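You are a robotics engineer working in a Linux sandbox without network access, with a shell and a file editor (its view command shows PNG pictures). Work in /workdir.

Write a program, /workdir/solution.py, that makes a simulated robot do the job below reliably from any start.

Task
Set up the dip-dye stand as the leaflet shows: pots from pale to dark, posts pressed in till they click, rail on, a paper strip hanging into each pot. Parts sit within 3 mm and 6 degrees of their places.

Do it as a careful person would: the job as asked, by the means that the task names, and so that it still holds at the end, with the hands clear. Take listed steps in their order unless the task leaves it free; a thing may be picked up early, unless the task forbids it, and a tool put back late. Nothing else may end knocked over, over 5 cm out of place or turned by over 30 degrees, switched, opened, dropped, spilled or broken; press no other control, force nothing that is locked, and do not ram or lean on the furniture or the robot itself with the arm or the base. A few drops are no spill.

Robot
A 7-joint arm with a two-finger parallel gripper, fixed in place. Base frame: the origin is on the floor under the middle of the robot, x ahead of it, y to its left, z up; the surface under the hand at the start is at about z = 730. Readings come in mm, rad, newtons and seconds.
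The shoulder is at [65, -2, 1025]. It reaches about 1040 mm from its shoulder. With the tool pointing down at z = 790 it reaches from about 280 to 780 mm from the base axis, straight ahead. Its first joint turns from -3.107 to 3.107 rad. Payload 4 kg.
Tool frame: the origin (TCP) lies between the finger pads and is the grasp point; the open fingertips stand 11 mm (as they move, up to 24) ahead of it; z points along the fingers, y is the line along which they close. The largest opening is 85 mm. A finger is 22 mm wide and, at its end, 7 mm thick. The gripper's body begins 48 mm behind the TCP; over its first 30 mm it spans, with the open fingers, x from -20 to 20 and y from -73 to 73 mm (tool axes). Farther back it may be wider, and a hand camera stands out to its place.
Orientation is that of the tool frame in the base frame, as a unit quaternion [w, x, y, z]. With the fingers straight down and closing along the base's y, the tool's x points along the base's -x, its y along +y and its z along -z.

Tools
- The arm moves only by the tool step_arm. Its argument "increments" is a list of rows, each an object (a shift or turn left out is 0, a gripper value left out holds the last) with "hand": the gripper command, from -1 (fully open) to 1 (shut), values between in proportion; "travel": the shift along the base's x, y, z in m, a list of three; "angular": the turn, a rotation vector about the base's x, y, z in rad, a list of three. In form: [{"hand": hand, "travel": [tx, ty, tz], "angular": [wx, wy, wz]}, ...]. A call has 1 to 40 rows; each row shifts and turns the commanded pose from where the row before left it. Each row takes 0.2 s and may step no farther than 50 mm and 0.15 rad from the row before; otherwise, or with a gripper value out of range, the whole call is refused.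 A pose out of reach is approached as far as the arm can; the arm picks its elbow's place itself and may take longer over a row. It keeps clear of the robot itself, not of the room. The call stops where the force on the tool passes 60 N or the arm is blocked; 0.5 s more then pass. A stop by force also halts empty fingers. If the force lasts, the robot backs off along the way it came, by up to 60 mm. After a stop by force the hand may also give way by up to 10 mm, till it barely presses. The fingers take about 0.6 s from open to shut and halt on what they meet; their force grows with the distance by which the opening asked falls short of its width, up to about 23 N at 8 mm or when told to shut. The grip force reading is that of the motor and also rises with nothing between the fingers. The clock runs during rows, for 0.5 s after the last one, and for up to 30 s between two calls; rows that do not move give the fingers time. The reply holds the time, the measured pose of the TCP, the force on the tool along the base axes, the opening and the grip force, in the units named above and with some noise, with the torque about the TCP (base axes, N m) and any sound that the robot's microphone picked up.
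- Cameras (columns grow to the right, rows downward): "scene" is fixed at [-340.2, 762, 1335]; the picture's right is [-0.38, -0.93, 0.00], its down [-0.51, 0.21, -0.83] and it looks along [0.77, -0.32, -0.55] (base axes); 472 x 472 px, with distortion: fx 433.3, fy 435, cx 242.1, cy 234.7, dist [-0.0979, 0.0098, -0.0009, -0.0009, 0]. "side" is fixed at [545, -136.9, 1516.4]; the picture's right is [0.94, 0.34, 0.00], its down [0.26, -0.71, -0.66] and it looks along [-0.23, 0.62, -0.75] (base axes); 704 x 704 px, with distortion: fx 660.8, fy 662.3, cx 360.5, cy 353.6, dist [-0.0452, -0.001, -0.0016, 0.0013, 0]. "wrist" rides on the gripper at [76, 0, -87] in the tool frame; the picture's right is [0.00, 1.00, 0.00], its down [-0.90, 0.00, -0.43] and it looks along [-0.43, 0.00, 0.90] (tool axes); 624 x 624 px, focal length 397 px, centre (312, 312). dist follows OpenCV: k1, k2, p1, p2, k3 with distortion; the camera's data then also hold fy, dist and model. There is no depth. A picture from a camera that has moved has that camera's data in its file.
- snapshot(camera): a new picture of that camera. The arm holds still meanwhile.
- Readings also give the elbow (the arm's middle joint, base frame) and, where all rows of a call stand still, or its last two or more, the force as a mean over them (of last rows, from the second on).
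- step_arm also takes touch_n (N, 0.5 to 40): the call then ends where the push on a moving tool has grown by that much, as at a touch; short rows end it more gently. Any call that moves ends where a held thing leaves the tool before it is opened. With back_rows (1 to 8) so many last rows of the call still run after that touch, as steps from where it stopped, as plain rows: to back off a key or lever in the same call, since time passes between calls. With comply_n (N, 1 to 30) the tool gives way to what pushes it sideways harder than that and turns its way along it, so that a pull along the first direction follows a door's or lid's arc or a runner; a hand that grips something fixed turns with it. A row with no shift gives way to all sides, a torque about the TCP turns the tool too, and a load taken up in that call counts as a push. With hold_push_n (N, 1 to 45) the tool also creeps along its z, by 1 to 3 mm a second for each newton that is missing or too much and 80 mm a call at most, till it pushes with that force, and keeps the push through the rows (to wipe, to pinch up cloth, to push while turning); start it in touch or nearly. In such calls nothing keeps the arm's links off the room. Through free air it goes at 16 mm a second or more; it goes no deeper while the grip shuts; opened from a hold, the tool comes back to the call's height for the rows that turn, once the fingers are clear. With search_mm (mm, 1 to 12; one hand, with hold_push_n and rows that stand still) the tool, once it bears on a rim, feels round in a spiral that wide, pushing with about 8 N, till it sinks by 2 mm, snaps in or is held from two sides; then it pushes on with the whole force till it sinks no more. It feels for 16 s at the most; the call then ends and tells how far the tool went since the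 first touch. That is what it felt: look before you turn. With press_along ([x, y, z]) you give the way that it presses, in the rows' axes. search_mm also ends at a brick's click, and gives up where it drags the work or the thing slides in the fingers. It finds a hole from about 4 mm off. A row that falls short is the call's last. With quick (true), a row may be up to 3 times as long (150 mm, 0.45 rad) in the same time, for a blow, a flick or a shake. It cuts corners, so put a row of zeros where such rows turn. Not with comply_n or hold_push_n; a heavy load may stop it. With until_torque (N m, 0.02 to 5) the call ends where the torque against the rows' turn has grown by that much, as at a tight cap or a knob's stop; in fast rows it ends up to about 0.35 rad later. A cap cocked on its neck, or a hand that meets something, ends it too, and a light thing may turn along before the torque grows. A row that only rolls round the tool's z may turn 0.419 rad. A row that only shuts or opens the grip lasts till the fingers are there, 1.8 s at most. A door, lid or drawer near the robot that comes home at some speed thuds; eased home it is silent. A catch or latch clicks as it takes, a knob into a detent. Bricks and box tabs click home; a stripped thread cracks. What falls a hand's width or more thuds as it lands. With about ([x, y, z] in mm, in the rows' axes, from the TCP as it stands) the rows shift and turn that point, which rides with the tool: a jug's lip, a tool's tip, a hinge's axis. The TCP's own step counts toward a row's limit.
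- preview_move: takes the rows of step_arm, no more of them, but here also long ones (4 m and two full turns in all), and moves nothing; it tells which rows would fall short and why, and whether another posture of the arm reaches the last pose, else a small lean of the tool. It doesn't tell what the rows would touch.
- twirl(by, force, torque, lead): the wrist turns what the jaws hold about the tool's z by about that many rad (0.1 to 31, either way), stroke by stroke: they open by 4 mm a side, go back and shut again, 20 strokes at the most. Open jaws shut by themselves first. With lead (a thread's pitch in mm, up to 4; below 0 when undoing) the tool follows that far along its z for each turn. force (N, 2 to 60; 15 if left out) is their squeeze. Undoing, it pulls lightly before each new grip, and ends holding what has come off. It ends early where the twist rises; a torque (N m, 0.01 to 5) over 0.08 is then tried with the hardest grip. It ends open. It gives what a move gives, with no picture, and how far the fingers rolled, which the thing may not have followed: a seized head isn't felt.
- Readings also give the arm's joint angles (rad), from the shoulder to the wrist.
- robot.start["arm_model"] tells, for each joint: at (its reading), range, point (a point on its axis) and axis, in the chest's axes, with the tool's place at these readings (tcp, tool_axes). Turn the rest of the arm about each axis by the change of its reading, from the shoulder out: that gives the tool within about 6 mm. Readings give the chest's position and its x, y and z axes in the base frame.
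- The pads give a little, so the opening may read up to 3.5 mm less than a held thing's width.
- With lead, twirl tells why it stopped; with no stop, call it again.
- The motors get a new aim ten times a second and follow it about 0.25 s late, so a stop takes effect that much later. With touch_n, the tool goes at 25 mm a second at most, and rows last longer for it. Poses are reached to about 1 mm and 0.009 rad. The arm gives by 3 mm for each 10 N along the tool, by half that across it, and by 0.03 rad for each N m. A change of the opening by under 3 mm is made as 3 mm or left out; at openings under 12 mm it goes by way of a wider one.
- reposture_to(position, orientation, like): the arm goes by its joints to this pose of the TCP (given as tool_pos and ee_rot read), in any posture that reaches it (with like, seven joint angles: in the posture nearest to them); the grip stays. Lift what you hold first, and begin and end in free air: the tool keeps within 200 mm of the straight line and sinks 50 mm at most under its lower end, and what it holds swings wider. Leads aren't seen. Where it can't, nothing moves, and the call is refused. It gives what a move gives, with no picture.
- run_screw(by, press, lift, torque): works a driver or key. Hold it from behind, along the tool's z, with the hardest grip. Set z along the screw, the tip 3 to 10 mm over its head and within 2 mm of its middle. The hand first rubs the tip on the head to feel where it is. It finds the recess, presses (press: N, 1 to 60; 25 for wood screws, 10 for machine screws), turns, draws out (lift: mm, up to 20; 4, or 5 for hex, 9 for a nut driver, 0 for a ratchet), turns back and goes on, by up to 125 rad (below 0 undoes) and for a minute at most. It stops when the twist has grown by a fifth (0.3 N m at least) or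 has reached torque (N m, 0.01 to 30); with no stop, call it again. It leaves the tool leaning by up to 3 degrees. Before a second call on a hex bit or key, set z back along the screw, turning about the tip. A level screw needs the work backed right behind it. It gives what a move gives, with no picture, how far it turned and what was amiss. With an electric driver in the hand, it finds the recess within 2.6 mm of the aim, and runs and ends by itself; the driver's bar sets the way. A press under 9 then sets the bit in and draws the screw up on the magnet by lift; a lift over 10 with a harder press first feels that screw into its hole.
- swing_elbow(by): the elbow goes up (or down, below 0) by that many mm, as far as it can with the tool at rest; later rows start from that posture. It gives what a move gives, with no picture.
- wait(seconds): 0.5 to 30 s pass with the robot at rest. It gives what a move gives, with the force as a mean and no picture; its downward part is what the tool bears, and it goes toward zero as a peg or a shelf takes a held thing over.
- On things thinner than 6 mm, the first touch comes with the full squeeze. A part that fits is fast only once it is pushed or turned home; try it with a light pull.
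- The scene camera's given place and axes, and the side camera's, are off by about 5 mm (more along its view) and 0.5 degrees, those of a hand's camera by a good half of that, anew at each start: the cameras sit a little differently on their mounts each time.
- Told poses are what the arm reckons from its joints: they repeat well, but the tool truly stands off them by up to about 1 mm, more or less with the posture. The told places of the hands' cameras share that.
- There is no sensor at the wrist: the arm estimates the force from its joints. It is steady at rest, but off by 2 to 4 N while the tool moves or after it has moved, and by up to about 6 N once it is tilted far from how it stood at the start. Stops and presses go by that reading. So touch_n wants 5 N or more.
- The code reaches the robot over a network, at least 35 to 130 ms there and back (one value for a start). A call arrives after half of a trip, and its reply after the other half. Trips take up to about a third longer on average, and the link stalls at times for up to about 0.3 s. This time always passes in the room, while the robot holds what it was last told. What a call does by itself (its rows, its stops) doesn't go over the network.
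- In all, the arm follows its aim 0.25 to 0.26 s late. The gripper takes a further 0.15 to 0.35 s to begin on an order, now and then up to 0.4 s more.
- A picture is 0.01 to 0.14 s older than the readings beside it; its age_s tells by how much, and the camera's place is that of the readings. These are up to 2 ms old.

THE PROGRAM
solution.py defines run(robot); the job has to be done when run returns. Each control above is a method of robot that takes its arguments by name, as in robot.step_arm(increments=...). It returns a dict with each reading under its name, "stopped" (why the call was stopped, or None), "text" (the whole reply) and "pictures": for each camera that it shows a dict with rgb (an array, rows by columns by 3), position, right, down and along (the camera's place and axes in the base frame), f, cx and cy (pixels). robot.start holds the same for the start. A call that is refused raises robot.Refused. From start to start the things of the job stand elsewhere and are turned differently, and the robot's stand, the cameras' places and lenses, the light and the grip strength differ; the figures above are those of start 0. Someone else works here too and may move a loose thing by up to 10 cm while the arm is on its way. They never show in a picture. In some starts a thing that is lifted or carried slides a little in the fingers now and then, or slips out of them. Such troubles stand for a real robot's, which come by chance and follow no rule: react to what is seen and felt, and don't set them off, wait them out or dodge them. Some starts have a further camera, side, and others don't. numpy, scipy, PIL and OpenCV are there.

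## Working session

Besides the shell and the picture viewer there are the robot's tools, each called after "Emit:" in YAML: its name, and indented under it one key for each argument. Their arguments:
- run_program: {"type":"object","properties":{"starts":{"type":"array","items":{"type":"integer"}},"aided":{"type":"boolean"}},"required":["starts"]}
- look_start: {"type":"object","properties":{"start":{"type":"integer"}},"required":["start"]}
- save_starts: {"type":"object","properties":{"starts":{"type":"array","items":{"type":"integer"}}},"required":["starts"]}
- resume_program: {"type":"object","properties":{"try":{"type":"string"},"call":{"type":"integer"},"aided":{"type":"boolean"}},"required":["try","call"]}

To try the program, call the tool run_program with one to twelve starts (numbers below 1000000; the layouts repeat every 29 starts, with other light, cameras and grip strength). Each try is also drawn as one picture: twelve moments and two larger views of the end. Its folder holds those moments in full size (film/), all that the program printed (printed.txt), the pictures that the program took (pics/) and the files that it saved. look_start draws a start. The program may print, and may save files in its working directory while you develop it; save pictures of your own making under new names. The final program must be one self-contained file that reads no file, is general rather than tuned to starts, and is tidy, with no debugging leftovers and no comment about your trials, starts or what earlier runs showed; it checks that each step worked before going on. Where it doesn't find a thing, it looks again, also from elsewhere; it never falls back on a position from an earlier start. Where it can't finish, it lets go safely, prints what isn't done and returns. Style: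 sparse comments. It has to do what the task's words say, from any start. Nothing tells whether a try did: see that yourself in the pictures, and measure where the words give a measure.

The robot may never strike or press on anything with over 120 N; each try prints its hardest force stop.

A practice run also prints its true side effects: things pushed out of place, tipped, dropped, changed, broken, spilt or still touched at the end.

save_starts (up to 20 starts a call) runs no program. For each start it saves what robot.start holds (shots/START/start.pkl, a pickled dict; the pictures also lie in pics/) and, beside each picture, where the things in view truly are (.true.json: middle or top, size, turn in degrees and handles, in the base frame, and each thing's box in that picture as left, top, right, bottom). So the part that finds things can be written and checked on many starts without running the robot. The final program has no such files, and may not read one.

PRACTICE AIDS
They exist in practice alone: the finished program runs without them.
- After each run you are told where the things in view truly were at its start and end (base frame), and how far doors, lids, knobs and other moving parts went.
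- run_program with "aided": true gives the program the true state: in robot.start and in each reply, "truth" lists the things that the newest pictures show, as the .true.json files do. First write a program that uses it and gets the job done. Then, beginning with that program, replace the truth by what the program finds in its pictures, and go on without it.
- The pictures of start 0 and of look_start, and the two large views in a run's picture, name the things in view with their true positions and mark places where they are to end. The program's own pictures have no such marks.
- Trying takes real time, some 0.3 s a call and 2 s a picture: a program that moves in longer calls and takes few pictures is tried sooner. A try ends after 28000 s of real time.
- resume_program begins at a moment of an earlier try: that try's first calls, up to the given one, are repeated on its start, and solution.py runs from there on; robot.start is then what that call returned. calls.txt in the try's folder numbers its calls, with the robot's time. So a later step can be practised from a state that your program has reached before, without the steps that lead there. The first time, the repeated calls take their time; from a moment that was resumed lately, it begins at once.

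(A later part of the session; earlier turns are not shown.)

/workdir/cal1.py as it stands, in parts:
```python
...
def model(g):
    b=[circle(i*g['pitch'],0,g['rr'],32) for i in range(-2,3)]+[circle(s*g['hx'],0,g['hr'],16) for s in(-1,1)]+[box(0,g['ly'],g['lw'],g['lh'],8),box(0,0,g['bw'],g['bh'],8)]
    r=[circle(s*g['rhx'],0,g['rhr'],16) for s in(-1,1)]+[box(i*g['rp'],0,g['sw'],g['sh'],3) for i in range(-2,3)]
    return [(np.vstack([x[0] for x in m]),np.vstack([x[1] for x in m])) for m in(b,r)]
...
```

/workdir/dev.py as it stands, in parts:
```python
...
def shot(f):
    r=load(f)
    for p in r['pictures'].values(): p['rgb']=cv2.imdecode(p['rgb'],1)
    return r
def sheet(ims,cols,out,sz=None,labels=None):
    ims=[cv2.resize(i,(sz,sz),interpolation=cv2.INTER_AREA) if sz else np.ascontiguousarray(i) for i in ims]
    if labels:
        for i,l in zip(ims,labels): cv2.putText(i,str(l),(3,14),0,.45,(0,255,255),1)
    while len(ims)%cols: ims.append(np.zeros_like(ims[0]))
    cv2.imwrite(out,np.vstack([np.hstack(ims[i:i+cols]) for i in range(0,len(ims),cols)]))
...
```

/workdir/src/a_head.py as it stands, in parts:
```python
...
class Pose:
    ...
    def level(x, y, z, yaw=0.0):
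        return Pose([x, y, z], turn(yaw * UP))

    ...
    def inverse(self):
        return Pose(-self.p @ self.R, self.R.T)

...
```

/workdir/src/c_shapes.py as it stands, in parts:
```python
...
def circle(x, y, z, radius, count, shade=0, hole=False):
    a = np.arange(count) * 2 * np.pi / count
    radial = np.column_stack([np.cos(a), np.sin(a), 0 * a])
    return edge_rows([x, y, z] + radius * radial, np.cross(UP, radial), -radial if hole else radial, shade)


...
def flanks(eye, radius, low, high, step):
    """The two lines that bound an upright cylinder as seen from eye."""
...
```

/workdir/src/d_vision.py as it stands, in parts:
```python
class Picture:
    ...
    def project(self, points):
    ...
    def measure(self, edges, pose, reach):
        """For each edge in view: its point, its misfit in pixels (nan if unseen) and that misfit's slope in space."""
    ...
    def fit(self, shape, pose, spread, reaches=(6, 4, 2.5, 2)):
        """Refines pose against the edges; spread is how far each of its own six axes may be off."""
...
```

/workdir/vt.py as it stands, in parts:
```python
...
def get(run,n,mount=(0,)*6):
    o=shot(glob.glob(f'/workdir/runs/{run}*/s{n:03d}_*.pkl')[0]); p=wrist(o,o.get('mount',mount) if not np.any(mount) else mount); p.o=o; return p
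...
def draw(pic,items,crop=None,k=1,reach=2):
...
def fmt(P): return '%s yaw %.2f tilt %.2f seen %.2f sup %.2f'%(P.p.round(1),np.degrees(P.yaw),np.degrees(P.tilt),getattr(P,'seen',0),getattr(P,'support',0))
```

```bash
cd /workdir; sed -n '/PART the post at the pale end 0/,/PART the post at the pale end 2/p' runs/008_start2/log.txt | cut -c1-260 | sed 's/ q \[.*\] t / t /' | head -90; grep NEWPLACE runs/008_start2/log.txt | head -40
```

```text
PART the post at the pale end 0
  send 18 {} 85 to [ 435.7  264.8 1046.3] err [-0.5  0.2 -0.2] [0.16 0.14 0.44] F [0.1, 0.8, -0.7] w 85.3 t 169.3 
  PIC 34 look_at
   holder 0.64 [500.7 288.9 730. ] yaw -55.55 tilt 0.01 seen 1.00 sup 0.82
   in holder [np.float64(0.98), np.float64(0.96)]
  send 5 {} 34.0 to [443.2 307.7 907.2] err [-0.8  0.3 -1. ] [0.09 0.09 0.32] F [-0.1, -0.4, 0.7] w 34.6 t 172.2 
  PIC 35 recognise
   recognise [444.2 308.4 838.4] yaw 34.45 tilt 0.06 seen 1.00 sup 0.89 [-0.1  0.  -1. ] TRUE rail [444.0, 309.0, 799.0] yaw -56.0 tilt 0
  send 1 {} None to [443.1 307.7 876.2] err [-0.8  0.5 -0.5] [0.1  0.11 0.17] F [1.2, -0.4, 0.5] w 34.6 t 173.2 
  send 9 {'touch_n': 8} None to [443.1 307.7 831.2] err [-0.1 -0.  -1.1] [0.09 0.09 0.32] F [0.7, -2.0, 1.5] w 34.6 t 175.8 
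  PIC 36 recognise
   recognise [444.1 308.5 838.2] yaw 34.45 tilt 0.09 seen 1.00 sup 0.87 [-0.1  0.1 -0.2] TRUE rail [444.0, 309.0, 799.0] yaw -56.0 tilt 0
  fingers 0 w 18.0 22.8 F [0.8, -1.9, 2.0] [443.2 307.7 830.4] 
  send 2 {} None to [443.1 307.7 856.2] err [-0.5 -0.2 -0.8] [0.1  0.11 0.17] F [-0.1, -1.0, -2.8] w 18.0 t 178.4 
  send 19 {} None to [138.6 629.9 957.7] err [-0.1  0.4 -1.5] [ 0.39 -0.03  0.05] F [0.5, -1.1, 0.1] w 18.0 t 182.8 
  PIC 37 deliver
   NEWPLACE rail post [139.0, 631.0, 926.0] -49.0 1 was [502.0, 348.0, 799.0]
   held [139.9 630.6 965.6] yaw 40.85 tilt 0.42 seen 1.00 sup 0.70 [ 0.14 -0.65  1.58] [ 0.12  0.15 -0.  ] TRUE rail [139.0, 631.0, 926.0] yaw -49.0 tilt 1
   base [246.3 508.  756.2] yaw -49.19 tilt 0.00 seen 0.32 sup 0.95 TRUE dip [246.0, 508.0, 743.0] yaw -49.0 tilt 0
   miss 1.0 above 97.9
  send 8 {} None to [139.  630.3 858.3] err [-0.1 -0.2 -1. ] [0.39 0.17 0.04] F [0.0, -1.2, 1.5] w 18.0 t 185.2 
  PIC 38 deliver
   NEWPLACE rail post [140.0, 631.0, 826.0] -49.0 1 was [139.0, 631.0, 926.0]
   held [140.4 630.7 865.8] yaw 40.84 tilt 1.17 seen 1.00 sup 0.66 [ 0.23  0.18 -0.92] [-0.06 -0.99 -0.  ] TRUE rail [140.0, 631.0, 826.0] yaw -49.0 tilt 1
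   base [246.3 508.1 756.1] yaw -49.20 tilt 0.00 seen 0.12 sup 1.00 TRUE dip [246.0, 508.0, 743.0] yaw -49.0 tilt 0
   miss 1.96 above -1.8
  send 1 {} None to [138.9 630.  856.1] err [ 0.1  0.4 -0.8] [0.19 0.23 0.13] F [-0.1, -0.3, 1.2] w 18.0 t 186.1 
   steer 0.88
  send 1 {} None to [138.7 629.7 851.9] err [-0.4 -0.2 -1.4] [0.3  0.11 0.3 ] F [0.0, -0.5, 1.3] w 18.0 t 186.9 
   steer 0.28
  send 1 {} None to [139.  630.  850.1] err [-0.8 -0.1 -1.8] [0.42 0.01 0.29] F [-0.1, -0.5, 1.1] w 18.0 t 187.7 
   steer 0.42
  send 1 {} None to [139.4 630.  849.9] err [-1.   0.2 -1.1] [0.04 0.21 0.42] F [0.4, 0.1, 1.0] w 18.0 t 188.5 
   steer 0.66
  send 1 {} None to [139.8 629.9 848.7] err [ 0.  -0.3 -1.1] [-0.14  0.28  0.51] F [-0.1, 0.6, 1.7] w 18.0 t 189.3 
   steer 1.14
  send 1 {} None to [139.1 630.2 848.3] err [-0.8 -0.1 -0.9] [0.21 0.08 0.17] F [0.5, 0.1, 0.8] w 18.0 t 190.1 
   steer 0.56
  send 5 {'touch_n': 7} None to [139.1 630.2 840.3] err [-0.3  0.2  2.8] [0.11 0.04 0.15] F [1.3, -2.2, 6.5] w 18.0 t 191.7 
  send 8 {'touch_n': 8} None to [138.8 630.4 827.6] err [ 0.3  1.1 15. ] [-0.07 -0.15 -0.02] F [1.6, -1.2, 0.2] w 18.0 t 193.4 stopped in row 6: TOUCH
   short 9.0
  send 2 {} None to [139.1 631.5 859.1] err [-0.7 -1.   0.4] [ 0.19  0.19 -0.07] F [0.6, -0.8, -0.4] w 18.0 t 194.4 
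  PIC 39 deliver
   held [139.6 631.5 867.7] yaw 40.41 tilt 1.00 seen 1.00 sup 0.68 [-0.05  0.43 -0.23] [-0.4  -0.69 -0.  ] TRUE rail [139.0, 631.0, 829.0] yaw -49.0 tilt 1
   base [246.1 508.3 756.1] yaw -49.20 tilt 0.00 seen 0.15 sup 0.99 TRUE dip [246.0, 508.0, 743.0] yaw -49.0 tilt 0
   miss 1.64 above 0.1
  send 1 {} None to [139.3 631.  855. ] err [ 0.2 -0.7 -0.1] [0.09 0.35 0.19] F [-0.1, -1.3, -0.5] w 18.0 t 195.4 
   steer 1.16
  send 1 {} None to [138.7 630.6 851.5] err [-0.5 -1.1 -0.2] [0.12 0.22 0.36] F [-0.5, 0.6, 0.8] w 18.0 t 196.2 
   steer 0.37
  send 1 {} None to [139.2 630.8 849.1] err [-0.9 -1.3 -0.2] [0.15 0.09 0.49] F [0.0, 0.2, 2.6] w 18.0 t 197.0 
   steer 0.3
  send 5 {'touch_n': 7} None to [139.2 630.8 841.1] err [-0.9 -0.9  2.6] [0.15 0.09 0.49] F [0.1, -1.3, 5.9] w 18.0 t 198.6 
  send 8 {'touch_n': 8} None to [138.3 629.9 827.9] err [ 1.3  1.1 15.4] [ 0.13 -0.31 -0.12] F [-0.1, -0.6, 0.8] w 18.0 t 200.2 stopped in row 5: TOUCH
   short 9.4
  send 2 {} None to [139.6 631.  859.4] err [-0.9 -1.7 -0.1] [-0.34  0.25 -0.05] F [-0.2, -1.2, -1.1] w 18.0 t 201.2 
  PIC 40 deliver
   held [141.3 631.5 867.7] yaw 40.83 tilt 2.47 seen 1.00 sup 0.68 [ 1.67 -0.03  0.17] [-0.39  2.48  0.  ] TRUE rail [139.0, 629.0, 829.0] yaw -48.0 tilt 5
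   base [246.2 508.3 756.3] yaw -49.18 tilt 0.00 seen 0.18 sup 0.99 TRUE dip [246.0, 508.0, 743.0] yaw -49.0 tilt 0
   miss 3.23 above 0.1
  send 1 {} None to [139.3 631.1 855.4] err [-1.5 -1.4 -0.6] [-0.46  0.37 -0.06] F [-0.4, -2.2, 1.2] w 18.0 t 202.2 
   steer 1.4
  send 1 {} None to [139.5 630.8 851.8] err [-1.7 -1.1 -1. ] [-0.32  0.53 -0.08] F [0.8, -1.1, 1.4] w 18.0 t 203.0 
   steer 0.84
  send 1 {} None to [139.6 630.4 849.8] err [-0.8 -1.1 -0.1] [ 0.03  0.49 -0.18] F [1.3, 0.3, 1.2] w 18.0 t 203.9 
   steer 0.95
  send 1 {} None to [139.  630.1 848.3] err [-0.3 -0.9 -0.1] [ 0.18  0.56 -0.24] F [1.0, 0.3, 1.9] w 18.0 t 204.7 
   steer 0.81
  send 1 {} None to [138.5 630.  847.8] err [-0.8 -1.4 -0.4] [ 0.02  0.14 -0.24] F [0.4, -0.9, 0.5] w 18.0 t 205.5 
   steer 0.64
  send 1 {} None to [138.6 630.3 847.7] err [-0.9 -1.  -0.1] [-0.16  0.61 -0.25] F [1.1, -0.6, -0.6] w 18.0 t 206.3 
   steer 0.72
  send 5 {'touch_n': 7} None to [138.6 630.3 839.7] err [-0.8 -0.9  3.6] [-0.13  0.48 -0.11] F [0.3, -0.7, 2.7] w 18.0 t 208.1 stopped in row 5: TOUCH
  send 5 {'hold_push_n': 12, 'search_mm': 3, 'press_along': [0, 0, -1]} None to [137.8 629.4 843.3] err [ 1.3  1.2 -2.6] [ 0.58  0.01 -0.67] F [-1.4, -1.8, 8.4] w 17.6 t 225.3 the tool went since the first touch: [1.1, 0.
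   short 7.0
  send 2 {} None to [139.1 630.6 859.2] err [ 1.4 -3.2 -5.3] [-0.42  0.16  0.81] F [-1.0, 1.1, -0.6] w 17.6 t 226.3 
  PIC 41 deliver
   held [142.5 628.7 864.2] yaw 41.08 tilt 0.21 seen 1.00 sup 0.67 [-0.73 -0.16  1.81] [-0.14 -0.1   0.  ] TRUE rail [141.0, 628.0, 827.0] yaw -38.0 tilt 4
   base [246.2 507.9 756.1] yaw -49.19 tilt 0.00 seen 0.12 sup 1.00 TRUE dip [246.0, 508.0, 743.0] yaw -49.0 tilt 0
   miss 2.69 above -3.4
  send 1 {} None to [139.  628.7 853.3] err [-1.4  0.  -1.1] [-0.3  -0.48  0.22] F [0.5, -0.1, 0.7] w 17.6 t 227.3 
   steer 1.01
  send 1 {} None to [139.4 629.1 850.3] err [-0.8  1.  -0.8] [-0.14 -0.17 -0.16] F [0.6, -1.5, 1.9] w 17.6 t 228.1 
   steer 0.93
  send 1 {} None to [139.2 628.5 847.6] err [-1.1  1.2 -0.7] [-0.2  -0.03  0.2 ] F [0.6, -0.5, 0.3] w 17.6 t 228.9 
   steer 0.64
  send 1 {} None to [139.3 628.2 847. ] err [-1.   0.4 -1.4] [-0.23  0.09  0.36] F [0.6, -0.8, 0.2] w 17.6 t 230.5 
   steer 0.75
  send 1 {} None to [139.3 628.6 847.1] err [-1.7  0.4 -0.4] [-0.47 -0.33 -0.03] F [0.2, -1.3, -0.5] w 17.6 t 232.0 
   steer 0.65
   NEWPLACE cream dye pot [172.0, 592.0, 842.0] 6.0 0 was [116.0, 750.0, 762.0]
   NEWPLACE cream dye pot [172.0, 592.0, 798.0] 6.0 0 was [172.0, 592.0, 842.0]
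   NEWPLACE cream dye pot [173.0, 593.0, 774.0] 6.0 0 was [172.0, 592.0, 798.0]
   NEWPLACE yellow dye pot [209.0, 551.0, 842.0] 14.0 0 was [-49.0, 725.0, 762.0]
   NEWPLACE yellow dye pot [209.0, 551.0, 797.0] 14.0 0 was [209.0, 551.0, 842.0]
   NEWPLACE yellow dye pot [209.0, 551.0, 774.0] 14.0 0 was [209.0, 551.0, 797.0]
   NEWPLACE orange dye pot [245.0, 507.0, 842.0] -12.0 0 was [11.0, 658.0, 762.0]
   NEWPLACE orange dye pot [245.0, 508.0, 800.0] -12.0 2 was [245.0, 507.0, 842.0]
   NEWPLACE orange dye pot [245.0, 508.0, 774.0] -12.0 0 was [245.0, 508.0, 800.0]
   NEWPLACE red dye pot [58.0, 810.0, 762.0] -49.0 0 was [57.0, 818.0, 762.0]
   NEWPLACE red dye pot [64.0, 789.0, 762.0] -49.0 0 was [58.0, 810.0, 762.0]
   NEWPLACE red dye pot [282.0, 466.0, 844.0] -8.0 1 was [64.0, 789.0, 762.0]
   NEWPLACE red dye pot [282.0, 466.0, 801.0] -8.0 1 was [282.0, 466.0, 844.0]
   NEWPLACE red dye pot [282.0, 466.0, 774.0] -8.0 0 was [282.0, 466.0, 801.0]
   NEWPLACE brown dye pot [319.0, 424.0, 843.0] -10.0 0 was [34.0, 738.0, 762.0]
   NEWPLACE brown dye pot [319.0, 423.0, 799.0] -10.0 0 was [319.0, 424.0, 843.0]
   NEWPLACE brown dye pot [318.0, 424.0, 774.0] -10.0 0 was [319.0, 423.0, 799.0]
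   NEWPLACE rail post [139.0, 631.0, 926.0] -49.0 1 was [502.0, 348.0, 799.0]
   NEWPLACE rail post [140.0, 631.0, 826.0] -49.0 1 was [139.0, 631.0, 926.0]
   NEWPLACE rail post [140.0, 626.0, 826.0] -36.0 5 was [140.0, 631.0, 826.0]
   NEWPLACE rail post [138.0, 630.0, 831.0] -36.0 5 was [140.0, 626.0, 826.0]
   NEWPLACE rail post [472.0, 329.0, 795.0] -54.0 41 was [138.0, 630.0, 831.0]
   NEWPLACE rail post [508.0, 352.0, 800.0] -56.0 8 was [472.0, 329.0, 795.0]
```

```bash
cd /workdir; cat >> vt.py <<'E'
def state(p):
    o=p.o; B=Pose(*o['base']) if o.get('base') else None; H=p.tool@Pose(*o['hold']) if o.get('hold') else None
    return B,H
def raw(run,n):
    o=shot(glob.glob(f'/workdir/runs/{run}*/s{n:03d}_*.pkl')[0]); p=Picture(o['pictures']['wrist'],o['mount']); p.tool=Pose(*o['tool']); p.o=o; return p
def crop(p,pt,sz,k):
    c=p.project(pt); x0,y0=[int(np.clip(v-sz/2,0,624-sz)) for v in c]
    return cv2.resize(p.o['pictures']['wrist']['rgb'][y0:y0+sz,x0:x0+sz,::-1],None,fx=k,fy=k,interpolation=cv2.INTER_CUBIC)
E
cat > /tmp/t4.py <<'E'
import sys; sys.path.insert(0,'/workdir')
from vt import *
ims=[]
for n in (36,37,38):
    p=raw('008',n); B,H=state(p)
    if H is None: H=Pose.level(444.1,308.5,838.2,np.radians(34.45))
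    f=p.fit(post_edges,H,np.r_[3,.5,3,np.radians([.3,2,.3])]); print(fmt(f))
    ims.append(crop(p,H([0,0,-20]),200,3)); ims.append(draw(p,[(post_edges,f)],(H([0,0,-20]),200),3))
sheet(ims[0::2]+ims[1::2],3,'pics/a.png')
E
python /tmp/t4.py;  sed -n '/PART the red pot 0/,/fingers/p' runs/008_start2/log.txt | cut -c1-200 | sed 's/ q \[.*\] t / t /'
```

```text
[444.1 308.6 838.3] yaw 34.45 tilt 0.16 seen 1.00 sup 0.89
[139.9 630.6 965.6] yaw 40.85 tilt 0.42 seen 1.00 sup 0.70
[140.4 630.7 865.8] yaw 40.84 tilt 1.17 seen 1.00 sup 0.66
PART the red pot 0
   costs [[2.0, 27.0], [15.0, 8.0]]
  send 12 {} 63.0 to [ 56.8 815.2 843.5] err [-0.1 -0.  -0.3] [-0.25 -0.01  0.19] F [1.2, -0.7, 0.5] w 62.6 t 101.2 
  PIC 21 recognise
   NEWPLACE red dye pot [58.0, 810.0, 762.0] -49.0 0 was [57.0, 818.0, 762.0]
   recognise [ 57.1 815.4 789.7] yaw 90.22 tilt 0.02 seen 1.00 sup 0.91 [ 0.3 -2.  -1.2] TRUE red [58.0, 810.0, 762.0] yaw -49.0 tilt 0
  send 1 {} None to [ 57.1 813.4 827.3] err [0.8 0.7 1. ] [-0.16 -0.1   0.26] F [0.1, -0.7, 0.1] w 62.6 t 102.2 
  send 9 {'touch_n': 8} None to [ 57.1 813.4 782.3] err [ 0.5 -0.4 -0.6] [-0.32 -0.1   0.26] F [0.5, -1.7, 3.4] w 62.6 t 104.8 
  PIC 22 recognise
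   NEWPLACE red dye pot [64.0, 789.0, 762.0] -49.0 0 was [58.0, 810.0, 762.0]
   recognise [ 56.3 816.2 789.4] yaw 90.22 tilt 0.00 seen 0.98 sup 0.21 [-0.8  0.9 -0.4] TRUE red [64.0, 789.0, 762.0] yaw -49.0 tilt 0
TROUBLE it is not where it was
  send 6 {} None to [ 57.1 813.4 910. ] err [-0.9 -0.3  0.1] [-0.24 -0.02  0.27] F [1.0, -0.3, -0.8] w 62.6 t 106.8 
PART the red pot 1
   costs [[], []]
  send 5 {} 85 to [  70.4  745.8 1044.5] err [ 0.7 -0.7 -0.6] [-0.42  0.21  0.26] F [1.9, 0.8, 0.4] w 85.3 t 108.4 
  PIC 23 look_at
   pot 0.93 [ 64.  788.6 790.2] yaw 0.00 tilt 0.00 seen 1.00 sup 0.91 [160.29  52.64  47.85]
   pot 0.91 [176.3 586.8 791.4] yaw 0.00 tilt 0.00 seen 1.00 sup 0.75 [218.1  220.89 200.07]
   pot 0.9 [ 33.9 737.6 788.4] yaw -0.00 tilt 0.00 seen 1.00 sup 0.88 [77.58 48.9  41.65]
   pot 0.33 [139.3 748.  790. ] yaw -0.00 tilt 0.00 seen 1.00 sup 0.32 [38.92 59.72 86.59]
   pot 0.33 [-30.4 922.8 790. ] yaw -0.00 tilt 0.00 seen 1.00 sup 0.33 [ 95.46 100.66 108.63]
   pot 0.32 [ 11.  994.  790.5] yaw 0.00 tilt 0.00 seen 1.00 sup 0.49 [66.66 41.04 24.44]
   costs [[2.0, 29.0], [15.0, 8.0]]
  send 6 {} 63.0 to [ 64.  787.  842.9] err [ 0.9 -0.6 -0. ] [-0.35  0.39  0.44] F [0.4, 0.2, 0.6] w 63.4 t 110.8 
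  PIC 24 recognise
   recognise [ 63.6 788.4 789.3] yaw 89.71 tilt 0.03 seen 1.00 sup 0.93 [-0.4 -0.2 -0.9] TRUE red [64.0, 789.0, 762.0] yaw -49.0 tilt 0
  send 1 {} None to [ 63.6 786.8 827.1] err [ 0.9 -0.3 -0.5] [-0.35  0.39  0.44] F [1.3, -0.6, 1.3] w 63.4 t 112.6 
  send 9 {'touch_n': 8} None to [ 63.6 786.8 782.1] err [ 0.2 -0.4 -0.7] [-0.35  0.39  0.44] F [1.1, -0.3, 1.2] w 63.4 t 115.1 
  PIC 25 recognise
   recognise [ 63.7 788.  788.7] yaw 89.71 tilt 0.03 seen 1.00 sup 0.69 [ 0.1 -0.4 -0.6] TRUE red [64.0, 789.0, 762.0] yaw -49.0 tilt 0
  fingers 0 w 44.3 23.2 F [0.8, -0.4, 0.5] [ 64.  786.4 781.5] 
```

View /workdir/pics/a.png

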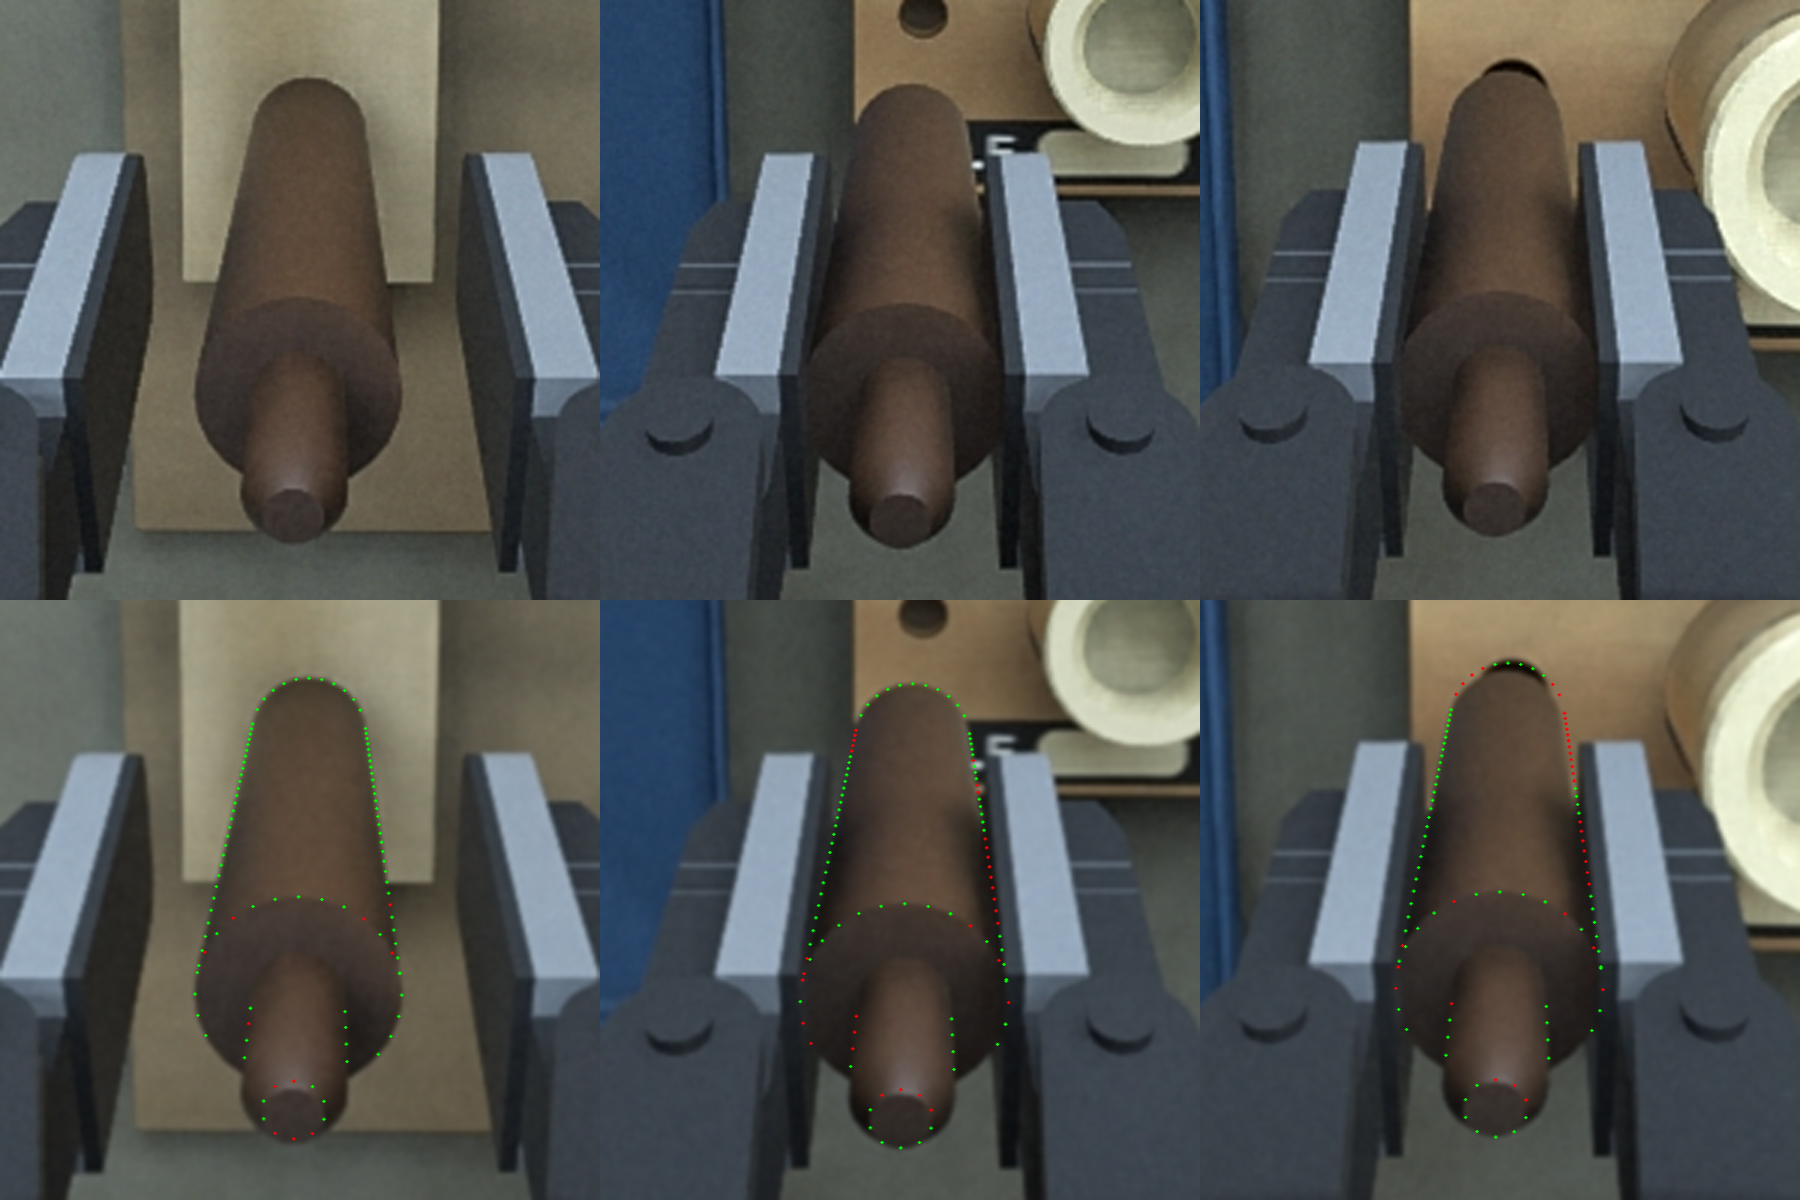

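```bash
cd /workdir; sed -n '/PART the orange pot 0/,/PART the post/p' runs/008_start2/log.txt | grep -E "held|miss|steer|short|sits|PART|PIC.*deliver|fingers 0" | cut -c1-200
```

```text
PART the orange pot 0
  fingers 0 w 44.6 22.6 F [1.1, -0.9, 1.0] [ 10.5 656.1 782.4] 
  PIC 18 deliver
   held [245.6 507.  868.8] yaw 130.54 tilt 1.46 seen 1.00 sup 0.67 [ 0.05  0.16 -1.25] [0.01 1.84 0.  ] TRUE orange [245.0, 507.0, 842.0] yaw -12.0 tilt 0
   miss 2.44 above 42.9
  PIC 19 deliver
   held [245.9 507.2 826.7] yaw 131.04 tilt 2.05 seen 1.00 sup 0.82 [0.16 0.23 0.7 ] [ 0.02 -1.7   0.  ] TRUE orange [245.0, 508.0, 800.0] yaw -12.0 tilt 2
   miss 1.36 above 0.8
   steer 0.85
   steer 0.43
   steer 0.25
   short -0.6
   sits [245.3 508.2 801.2] yaw 130.79 tilt 0.12 seen 1.00 sup 0.80 [ 0.59  0.19 -0.77] [0.   0.12] TRUE orange [245.0, 508.0, 774.0] yaw -12.0 tilt 0
PART the red pot 0
PART the red pot 1
  fingers 0 w 44.3 23.2 F [0.8, -0.4, 0.5] [ 64.  786.4 781.5] 
  PIC 26 deliver
   held [282.  465.5 870.3] yaw 130.44 tilt 0.51 seen 1.00 sup 0.60 [ 0.17  0.25 -0.52] [-0.04 -0.23 -0.  ] TRUE red [282.0, 466.0, 844.0] yaw -8.0 tilt 1
   miss 0.81 above 44.2
  PIC 27 deliver
   held [282.1 465.6 828.6] yaw 130.44 tilt 0.47 seen 1.00 sup 0.76 [0.28 0.2  1.44] [-0.07  0.25  0.  ] TRUE red [282.0, 466.0, 801.0] yaw -8.0 tilt 1
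   miss 0.57 above 2.6
   steer 0.49
   steer 0.59
   steer 0.81
   steer 0.67
   steer 0.83
   steer 0.34
   short -0.6
   sits [281.6 465.8 801.7] yaw 130.81 tilt 0.04 seen 1.00 sup 0.77 [ 0.6   0.51 -0.4 ] [0.   0.04] TRUE red [282.0, 466.0, 774.0] yaw -8.0 tilt 0
PART the brown pot 0
  fingers 0 w 44.3 22.4 F [1.8, -0.1, 3.6] [ 34.3 736.4 780.9] 
  PIC 31 deliver
   held [319.4 423.6 869.4] yaw 130.74 tilt 0.22 seen 1.00 sup 0.61 [-0.02 -0.22 -0.31] [-0.02 -0.02 -0.  ] TRUE brown [319.0, 424.0, 843.0] yaw -10.0 tilt 0
   miss 0.42 above 43.4
  PIC 32 deliver
   held [319.2 423.  825.3] yaw 130.74 tilt 0.18 seen 1.00 sup 0.66 [0.09 0.11 0.36] [-0.03 -0.06 -0.  ] TRUE brown [319.0, 423.0, 799.0] yaw -10.0 tilt 0
   miss 0.42 above -0.7
   steer 0.22
   steer 0.86
   steer 0.86
   steer 0.53
   steer 0.58
   steer 0.46
   short -1.5
   sits [317.5 423.7 801.6] yaw 130.80 tilt 0.06 seen 1.00 sup 0.76 [ 1.05  0.49 -0.41] [0.   0.06] TRUE brown [318.0, 424.0, 774.0] yaw -10.0 tilt 0
PART the post at the pale end 0
```

```bash
cd /workdir; cat > /tmp/t4.py <<'E'
import sys; sys.path.insert(0,'/workdir')
from vt import *
ims=[];ims2=[]
for n in (9,18,19,27,32):
    p=raw('008',n); B,H=state(p)
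    f=p.fit(held_pot_edges,H,np.r_[3,.5,3,np.radians([.3,2,.3])]); print(fmt(f))
    ims.append(crop(p,H([0,0,-10]),240,1.6)); ims2.append(draw(p,[(held_pot_edges,f)],(H([0,0,-10]),240),1.6))
sheet(ims+ims2,5,'pics/a.png')
t=time.time()
for i in range(20): p.fit(held_pot_edges,H,np.r_[3,.5,3,np.radians([.3,2,.3])])
print((time.time()-t)/20)
E
python /tmp/t4.py
```

```text
[171.7 592.2 825.6] yaw 130.65 tilt 0.02 seen 1.00 sup 0.74
[245.6 507.  868.8] yaw 130.54 tilt 1.46 seen 1.00 sup 0.67
[245.9 507.2 826.7] yaw 131.04 tilt 2.05 seen 1.00 sup 0.82
[282.1 465.6 828.6] yaw 130.44 tilt 0.47 seen 1.00 sup 0.76
[319.2 423.  825.3] yaw 130.74 tilt 0.18 seen 1.00 sup 0.66
0.008023703098297119
```

View /workdir/pics/a.png

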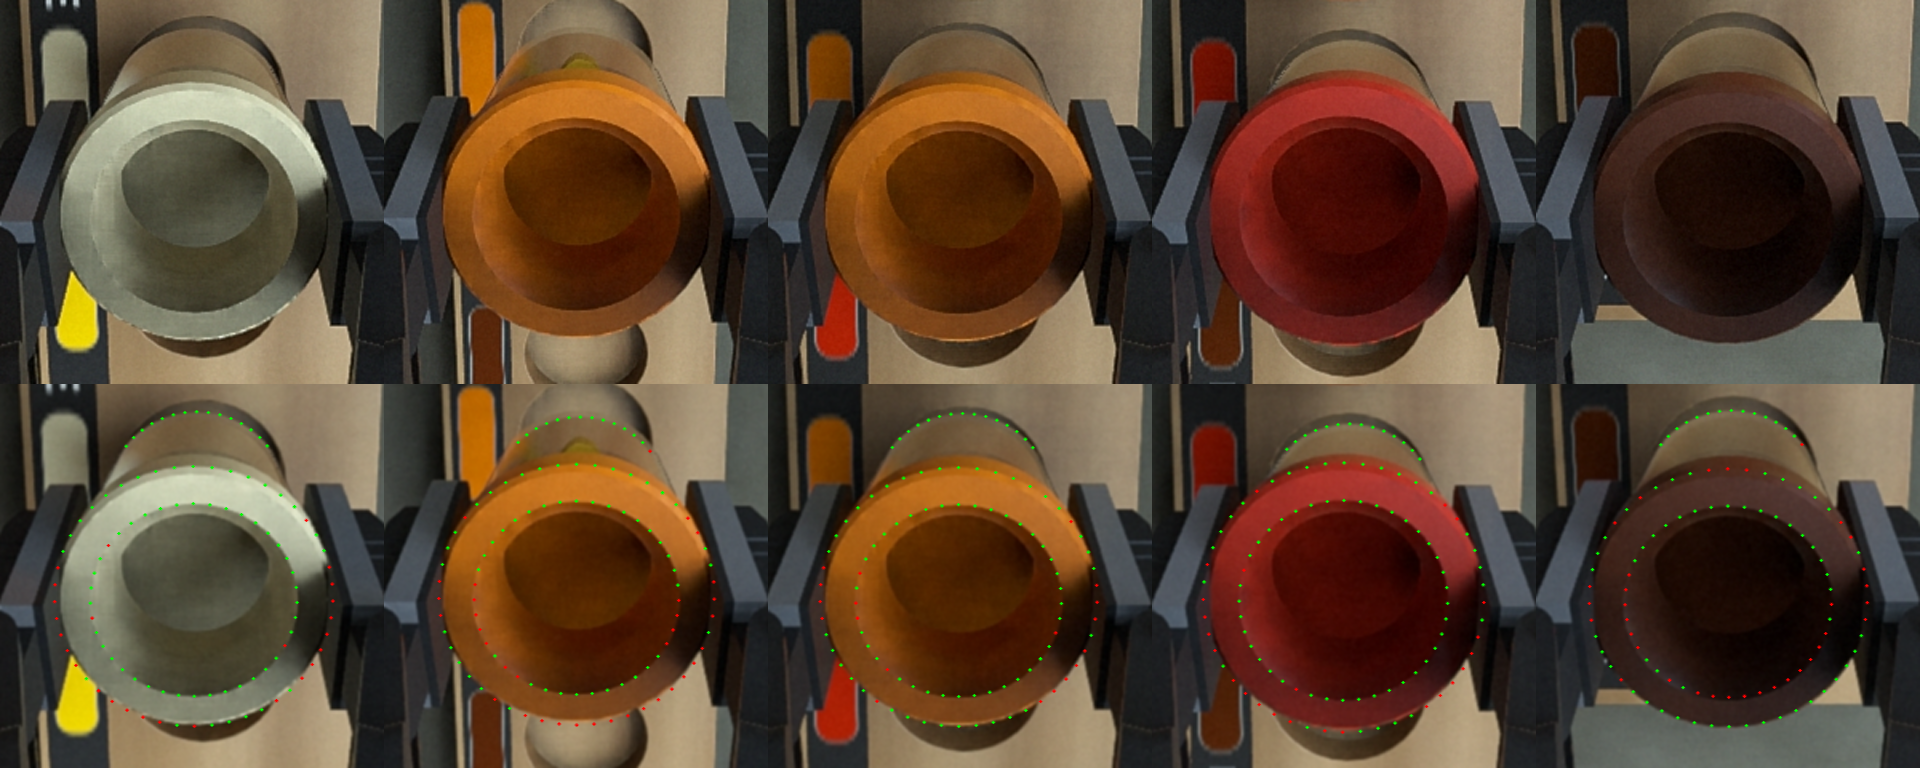

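```bash
cd /workdir; cat > /tmp/t5.py <<'E'
import sys; sys.path.insert(0,'/workdir')
from vt import *
from scipy.optimize import least_squares
def refine(sets, model, g0, z, reaches=(5,3,2,2)):
    g=np.array(g0,float); xy=np.array([s[1] for s in sets],float)
    for reach in reaches:
        obs=[]
        for k,(pics,_) in enumerate(sets):
            for p in pics:
                P=Pose([*xy[k],z]); eye=P.inverse()(p.camera.p); e,sel=model(g,eye,None)
                pts,m,sl=p.measure(e,P,reach)
                if len(pts)!=len(e):
                    idx=np.array([np.argmin(np.linalg.norm(P(e[:,:3])-q,axis=1)) for q in pts])
                else: idx=np.arange(len(e))
                ok=np.isfinite(m); obs.append((k,eye,sel,idx[ok],pts[ok],m[ok],sl[ok]))
        def res(v):
            gg=v[:len(g)]; XY=v[len(g):].reshape(-1,2); out=[]
            for k,eye,sel,idx,pts,m,sl in obs:
                e,_=model(gg,eye,sel); out.append(m-((e[idx,:3]+[*XY[k],z]-pts)*sl).sum(1))
            return np.concatenate(out)
        r=least_squares(res,np.r_[g,xy.ravel()],loss='cauchy',f_scale=.5); g=r.x[:len(g)]; xy=r.x[len(g):].reshape(-1,2)
        print(reach,g,(abs(r.fun)<.9).mean(),len(r.fun))
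    return g,xy
def pot(g,eye,sel):
    d=circle(0,0,g[3],g[2],48,hole=True)
    if sel is None:
        top=d[:,:3]+(eye-d[:,:3])*((0-d[:,2:3])/(eye[2]-d[:,2:3])); sel=np.hypot(top[:,0],top[:,1])<15
    return np.vstack([circle(0,0,0,g[0],48),circle(0,0,0,g[1],40,hole=True),d[sel]]),sel
if __name__=='__main__':
    sets=[([get('008',n) for n in ns],c) for ns,c in (((5,6,7),(116,749.7)),((5,11,12),(-48.7,725.1)),((5,16,17),(11,657.6)),((23,24,25),(63.7,788.3)),((23,29,30),(34,737.5)))]
    for z0 in (-28,-31,-34):
        g,xy=refine(sets,pot,[22.5,17,17,z0],790); 
    print(xy)
    ims=[]
    for pics,c in zip([s[0] for s in sets],xy):
        P=Pose([*c,790]); ims.append(draw(pics[2],[(lambda eye:pot(g,eye,None)[0],P)],(P.p,220),1.7))
    for pics,c in zip([s[0] for s in sets],xy):
        P=Pose([*c,790]); ims.append(draw(pics[1],[(lambda eye:pot(g,eye,None)[0],P)],(P.p,170),2.2))
    sheet(ims,5,'pics/a.png')
E
python /tmp/t5.py
```

```text
5 [ 22.82  16.84  13.85 -16.33] 0.694300518134715 1544
3 [ 22.83  16.83  13.81 -15.35] 0.7678467788740568 1723
2 [ 22.85  16.85  13.8  -15.37] 0.8110189573459715 1688
2 [ 22.86  16.86  13.79 -15.37] 0.8173706127305176 1681
5 [ 22.82  16.84  14.13 -17.91] 0.6746597537265068 1543
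3 [ 22.83  16.84  13.82 -15.42] 0.7651559741024132 1699
2 [ 22.85  16.85  13.8  -15.38] 0.8116113744075829 1688
2 [ 22.86  16.86  13.79 -15.38] 0.8145065398335315 1682
5 [ 22.82  16.84  15.63 -26.55] 0.6514360313315927 1532
3 [ 22.83  16.84  14.78 -22.01] 0.7146546158812137 1549
2 [ 22.85  16.85  13.84 -16.14] 0.7804097311139565 1562
2 [ 22.85  16.86  13.8  -15.4 ] 0.8136200716845878 1674
[[115.97 749.98]
 [-48.61 725.38]
 [ 10.76 657.71]
 [ 63.76 788.53]
 [ 33.68 737.79]]
```

View /workdir/pics/a.png

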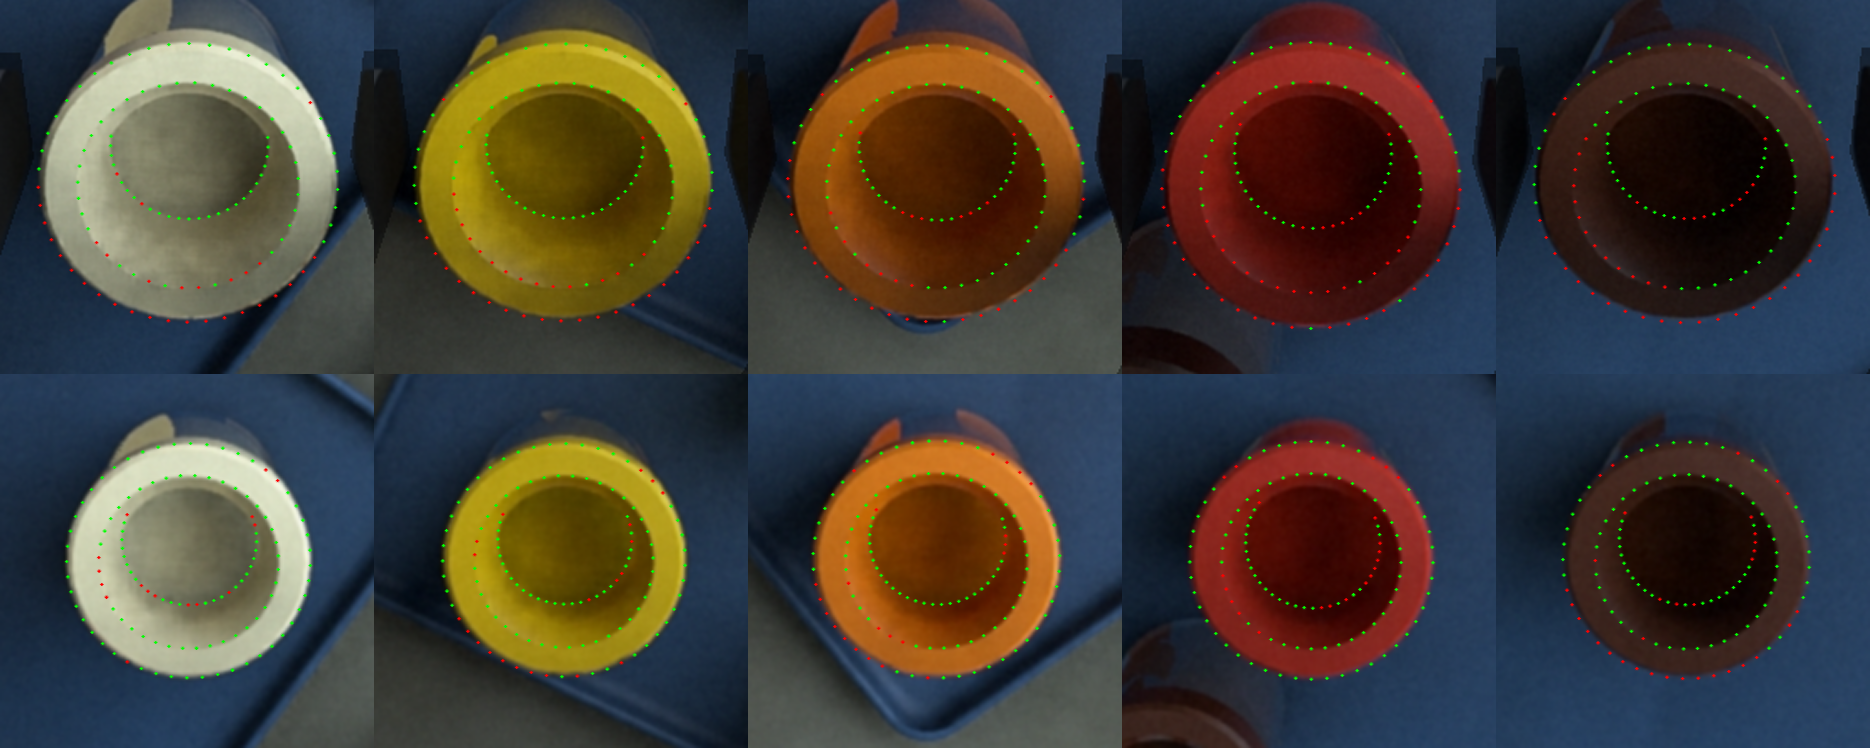

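```bash
cd /workdir; cat > /tmp/t6.py <<'E'
import sys; sys.path.insert(0,'/workdir'); sys.path.insert(0,'/tmp')
from t5 import *
def pot2(g,eye,sel):
    d=circle(0,0,g[3],g[2],48,hole=True)
    if sel is None:
        top=d[:,:3]+(eye-d[:,:3])*((0-d[:,2:3])/(eye[2]-d[:,2:3])); sel=np.hypot(top[:,0],top[:,1])<14.5
    return np.vstack([circle(0,0,g[4],g[0],48),circle(0,0,g[5],g[1],40,hole=True),d[sel]]),sel
sets=[([get('008',n) for n in ns],c) for ns,c in (((5,6,7),(116,749.7)),((5,11,12),(-48.7,725.1)),((5,16,17),(11,657.6)),((23,24,25),(63.7,788.3)),((23,29,30),(34,737.5)))]
g,xy=refine(sets,pot2,[22.9,17,13.9,-16,-1.2,-.3],790,(3,2,2,2))
M=np.r_[.55,-2.7,-8.5,np.radians([.09,.01,.02])]
sets7=[([get('007',n,M) for n in ns],c) for ns,c in (((1,2,3),(198,613)),((1,8,9),(33,594)))]
refine(sets7,pot2,g,790,(3,2,2,2))
ims=[]
for pics,c in zip([s[0] for s in sets],xy):
    P=Pose([*c,790]); ims.append(draw(pics[2],[(lambda eye:pot2(g,eye,None)[0],P)],(P.p,220),1.7))
def post(g,eye,sel):
    sh=circle(0,0,0,g[0],28); ft=circle(0,0,g[1],g[0],56)
    if sel is None: sel=(sh[:,6:9]@eye>-0.6*np.hypot(*eye[:2]), ft[:,6:9]@eye>16)
    return np.vstack([sh[sel[0]],ft[sel[1]],circle(0,0,g[3],g[2],16),flanks(eye,g[0],-86,0,3)]),sel
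sets=[([get('008',n) for n in (34,35,36)],(444.2,308.5)),([get('008',n) for n in (34,35,36)],(501.8,348))]
for z in (838.5,839,839.5):
    g,xy=refine(sets,post,[9,-86,2.1,17.8],z,(3,2))
for k in (1,2):
    P=Pose([*xy[0],839.5]); ims.append(draw(sets[0][0][k],[(lambda eye:post(g,eye,None)[0],P)],(P.p,220),1.7))
sheet(ims,4,'pics/a.png')
E
python /tmp/t6.py
```

```text
3 [ 22.9   16.86  13.86 -15.63  -1.03   0.37] 0.8893491124260355 1690
2 [ 22.89  16.86  13.83 -15.58  -1.02   0.38] 0.9159713945172825 1678
2 [ 22.89  16.86  13.83 -15.59  -1.02   0.38] 0.9177592371871275 1678
2 [ 22.89  16.86  13.83 -15.58  -1.02   0.38] 0.9164677804295943 1676Traceback (most recent call last):
  File "/tmp/t6.py", line 12, in <module>
    refine(sets7,pot2,g,790,(3,2,2,2))
    ~~~~~~^^^^^^^^^^^^^^^^^^^^^^^^^^^^
  File "/tmp/t5.py", line 21, in refine
    r=least_squares(res,np.r_[g,xy.ravel()],loss='cauchy',f_scale=.5); g=r.x[:len(g)]; xy=r.x[len(g):].reshape(-1,2)
    return func(*args, **kwargs)
    vector_fun = VectorFunction(
        fun_wrapped,
    ...<6 lines>...
        workers=workers
    )
    self._update_fun()
    ~~~~~~~~~~~~~~~~^^
    self.f = self.fun_wrapped(xp_copy(self.x))
             ~~~~~~~~~~~~~~~~^^^^^^^^^^^^^^^^^
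    return np.atleast_1d(self.fun(x))
                         ~~~~~~~~^^^
    return self.f(x, *self.args, **self.kwargs)
           ~~~~~~^^^^^^^^^^^^^^^^^^^^^^^^^^^^^^
  File "/tmp/t5.py", line 19, in res
    e,_=model(gg,eye,sel); out.append(m-((e[idx,:3]+[*XY[k],z]-pts)*sl).sum(1))
                                          ~^^^^^^^^
IndexError: arrays used as indices must be of integer (or boolean) type
```

View /workdir/pics/a.png

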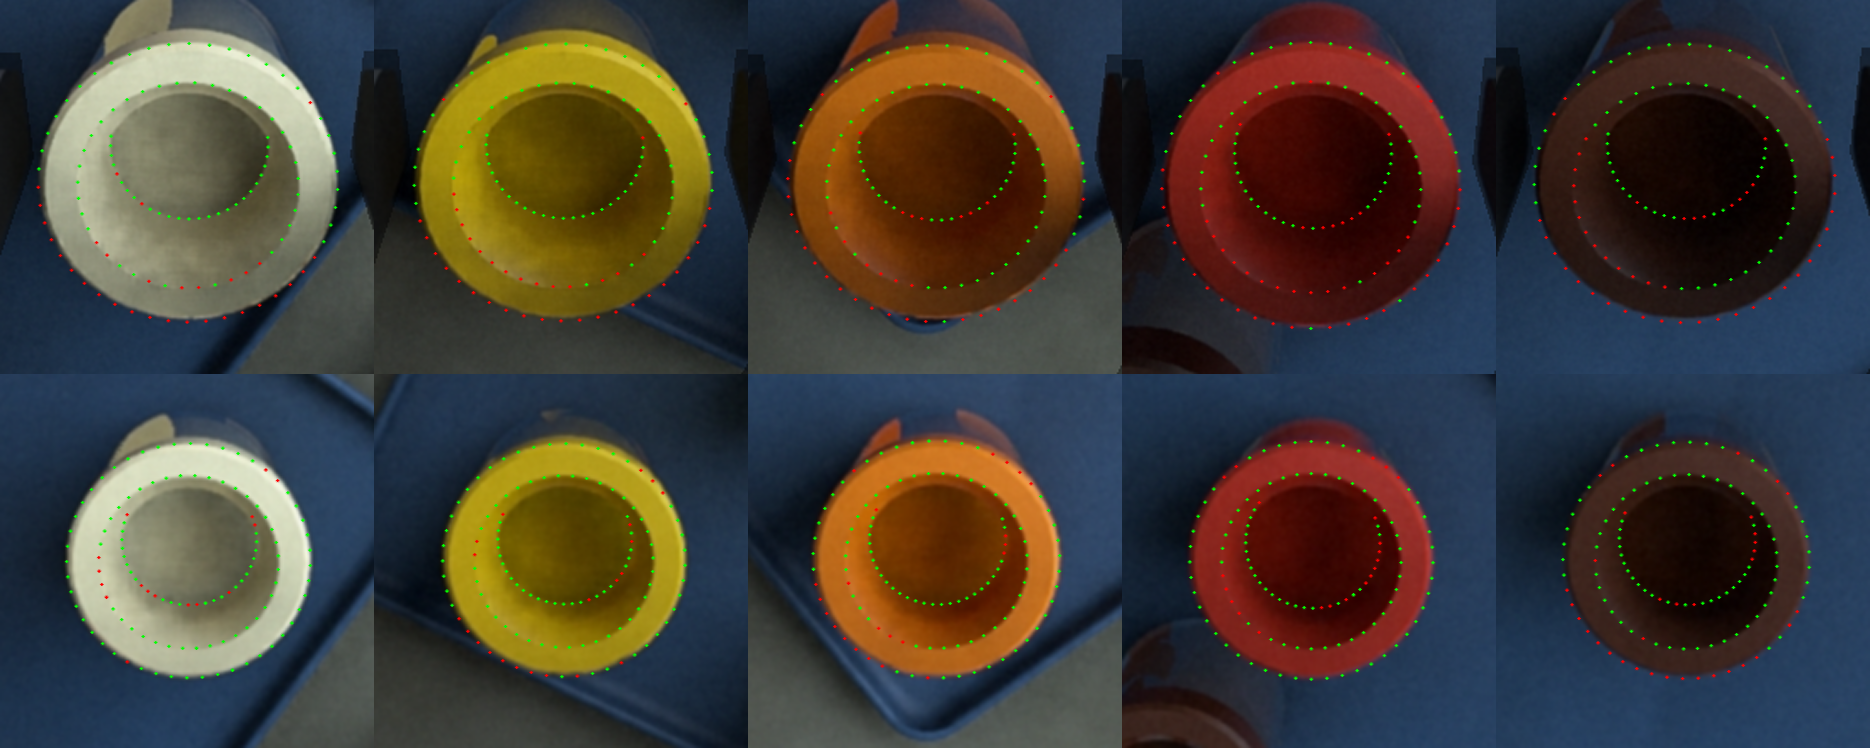

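```bash
cd /workdir; sed -i 's/(((1,2,3),(198,613)),((1,8,9),(33,594)))/(((2,3),(198,613)),((8,9),(33,594)))/' /tmp/t6.py; python /tmp/t6.py
```

```text
3 [ 22.9   16.86  13.86 -15.63  -1.03   0.37] 0.8893491124260355 1690
2 [ 22.89  16.86  13.83 -15.58  -1.02   0.38] 0.9159713945172825 1678
2 [ 22.89  16.86  13.83 -15.59  -1.02   0.38] 0.9177592371871275 1678
2 [ 22.89  16.86  13.83 -15.58  -1.02   0.38] 0.9164677804295943 1676
3 [ 22.65  16.57  13.56 -13.11   0.76   2.42] 0.8895705521472392 489
2 [ 22.66  16.59  13.52 -12.97   0.75   2.38] 0.937007874015748 508
2 [ 22.66  16.59  13.52 -12.94   0.76   2.42] 0.9289940828402367 507
2 [ 22.66  16.59  13.51 -12.95   0.75   2.38] 0.9291338582677166 508
3 [  8.95 -85.22   2.18  18.21] 0.9577039274924471 662
2 [  8.96 -85.19   2.24  18.24] 0.9715568862275449 668
3 [  8.93 -85.3    2.19  17.88] 0.9577677224736049 663
2 [  8.94 -85.28   2.23  17.93] 0.9700149925037481 667
3 [  8.92 -85.72   2.2   17.5 ] 0.9443609022556391 665
2 [  8.92 -85.58   2.23  17.55] 0.9625187406296851 667
```

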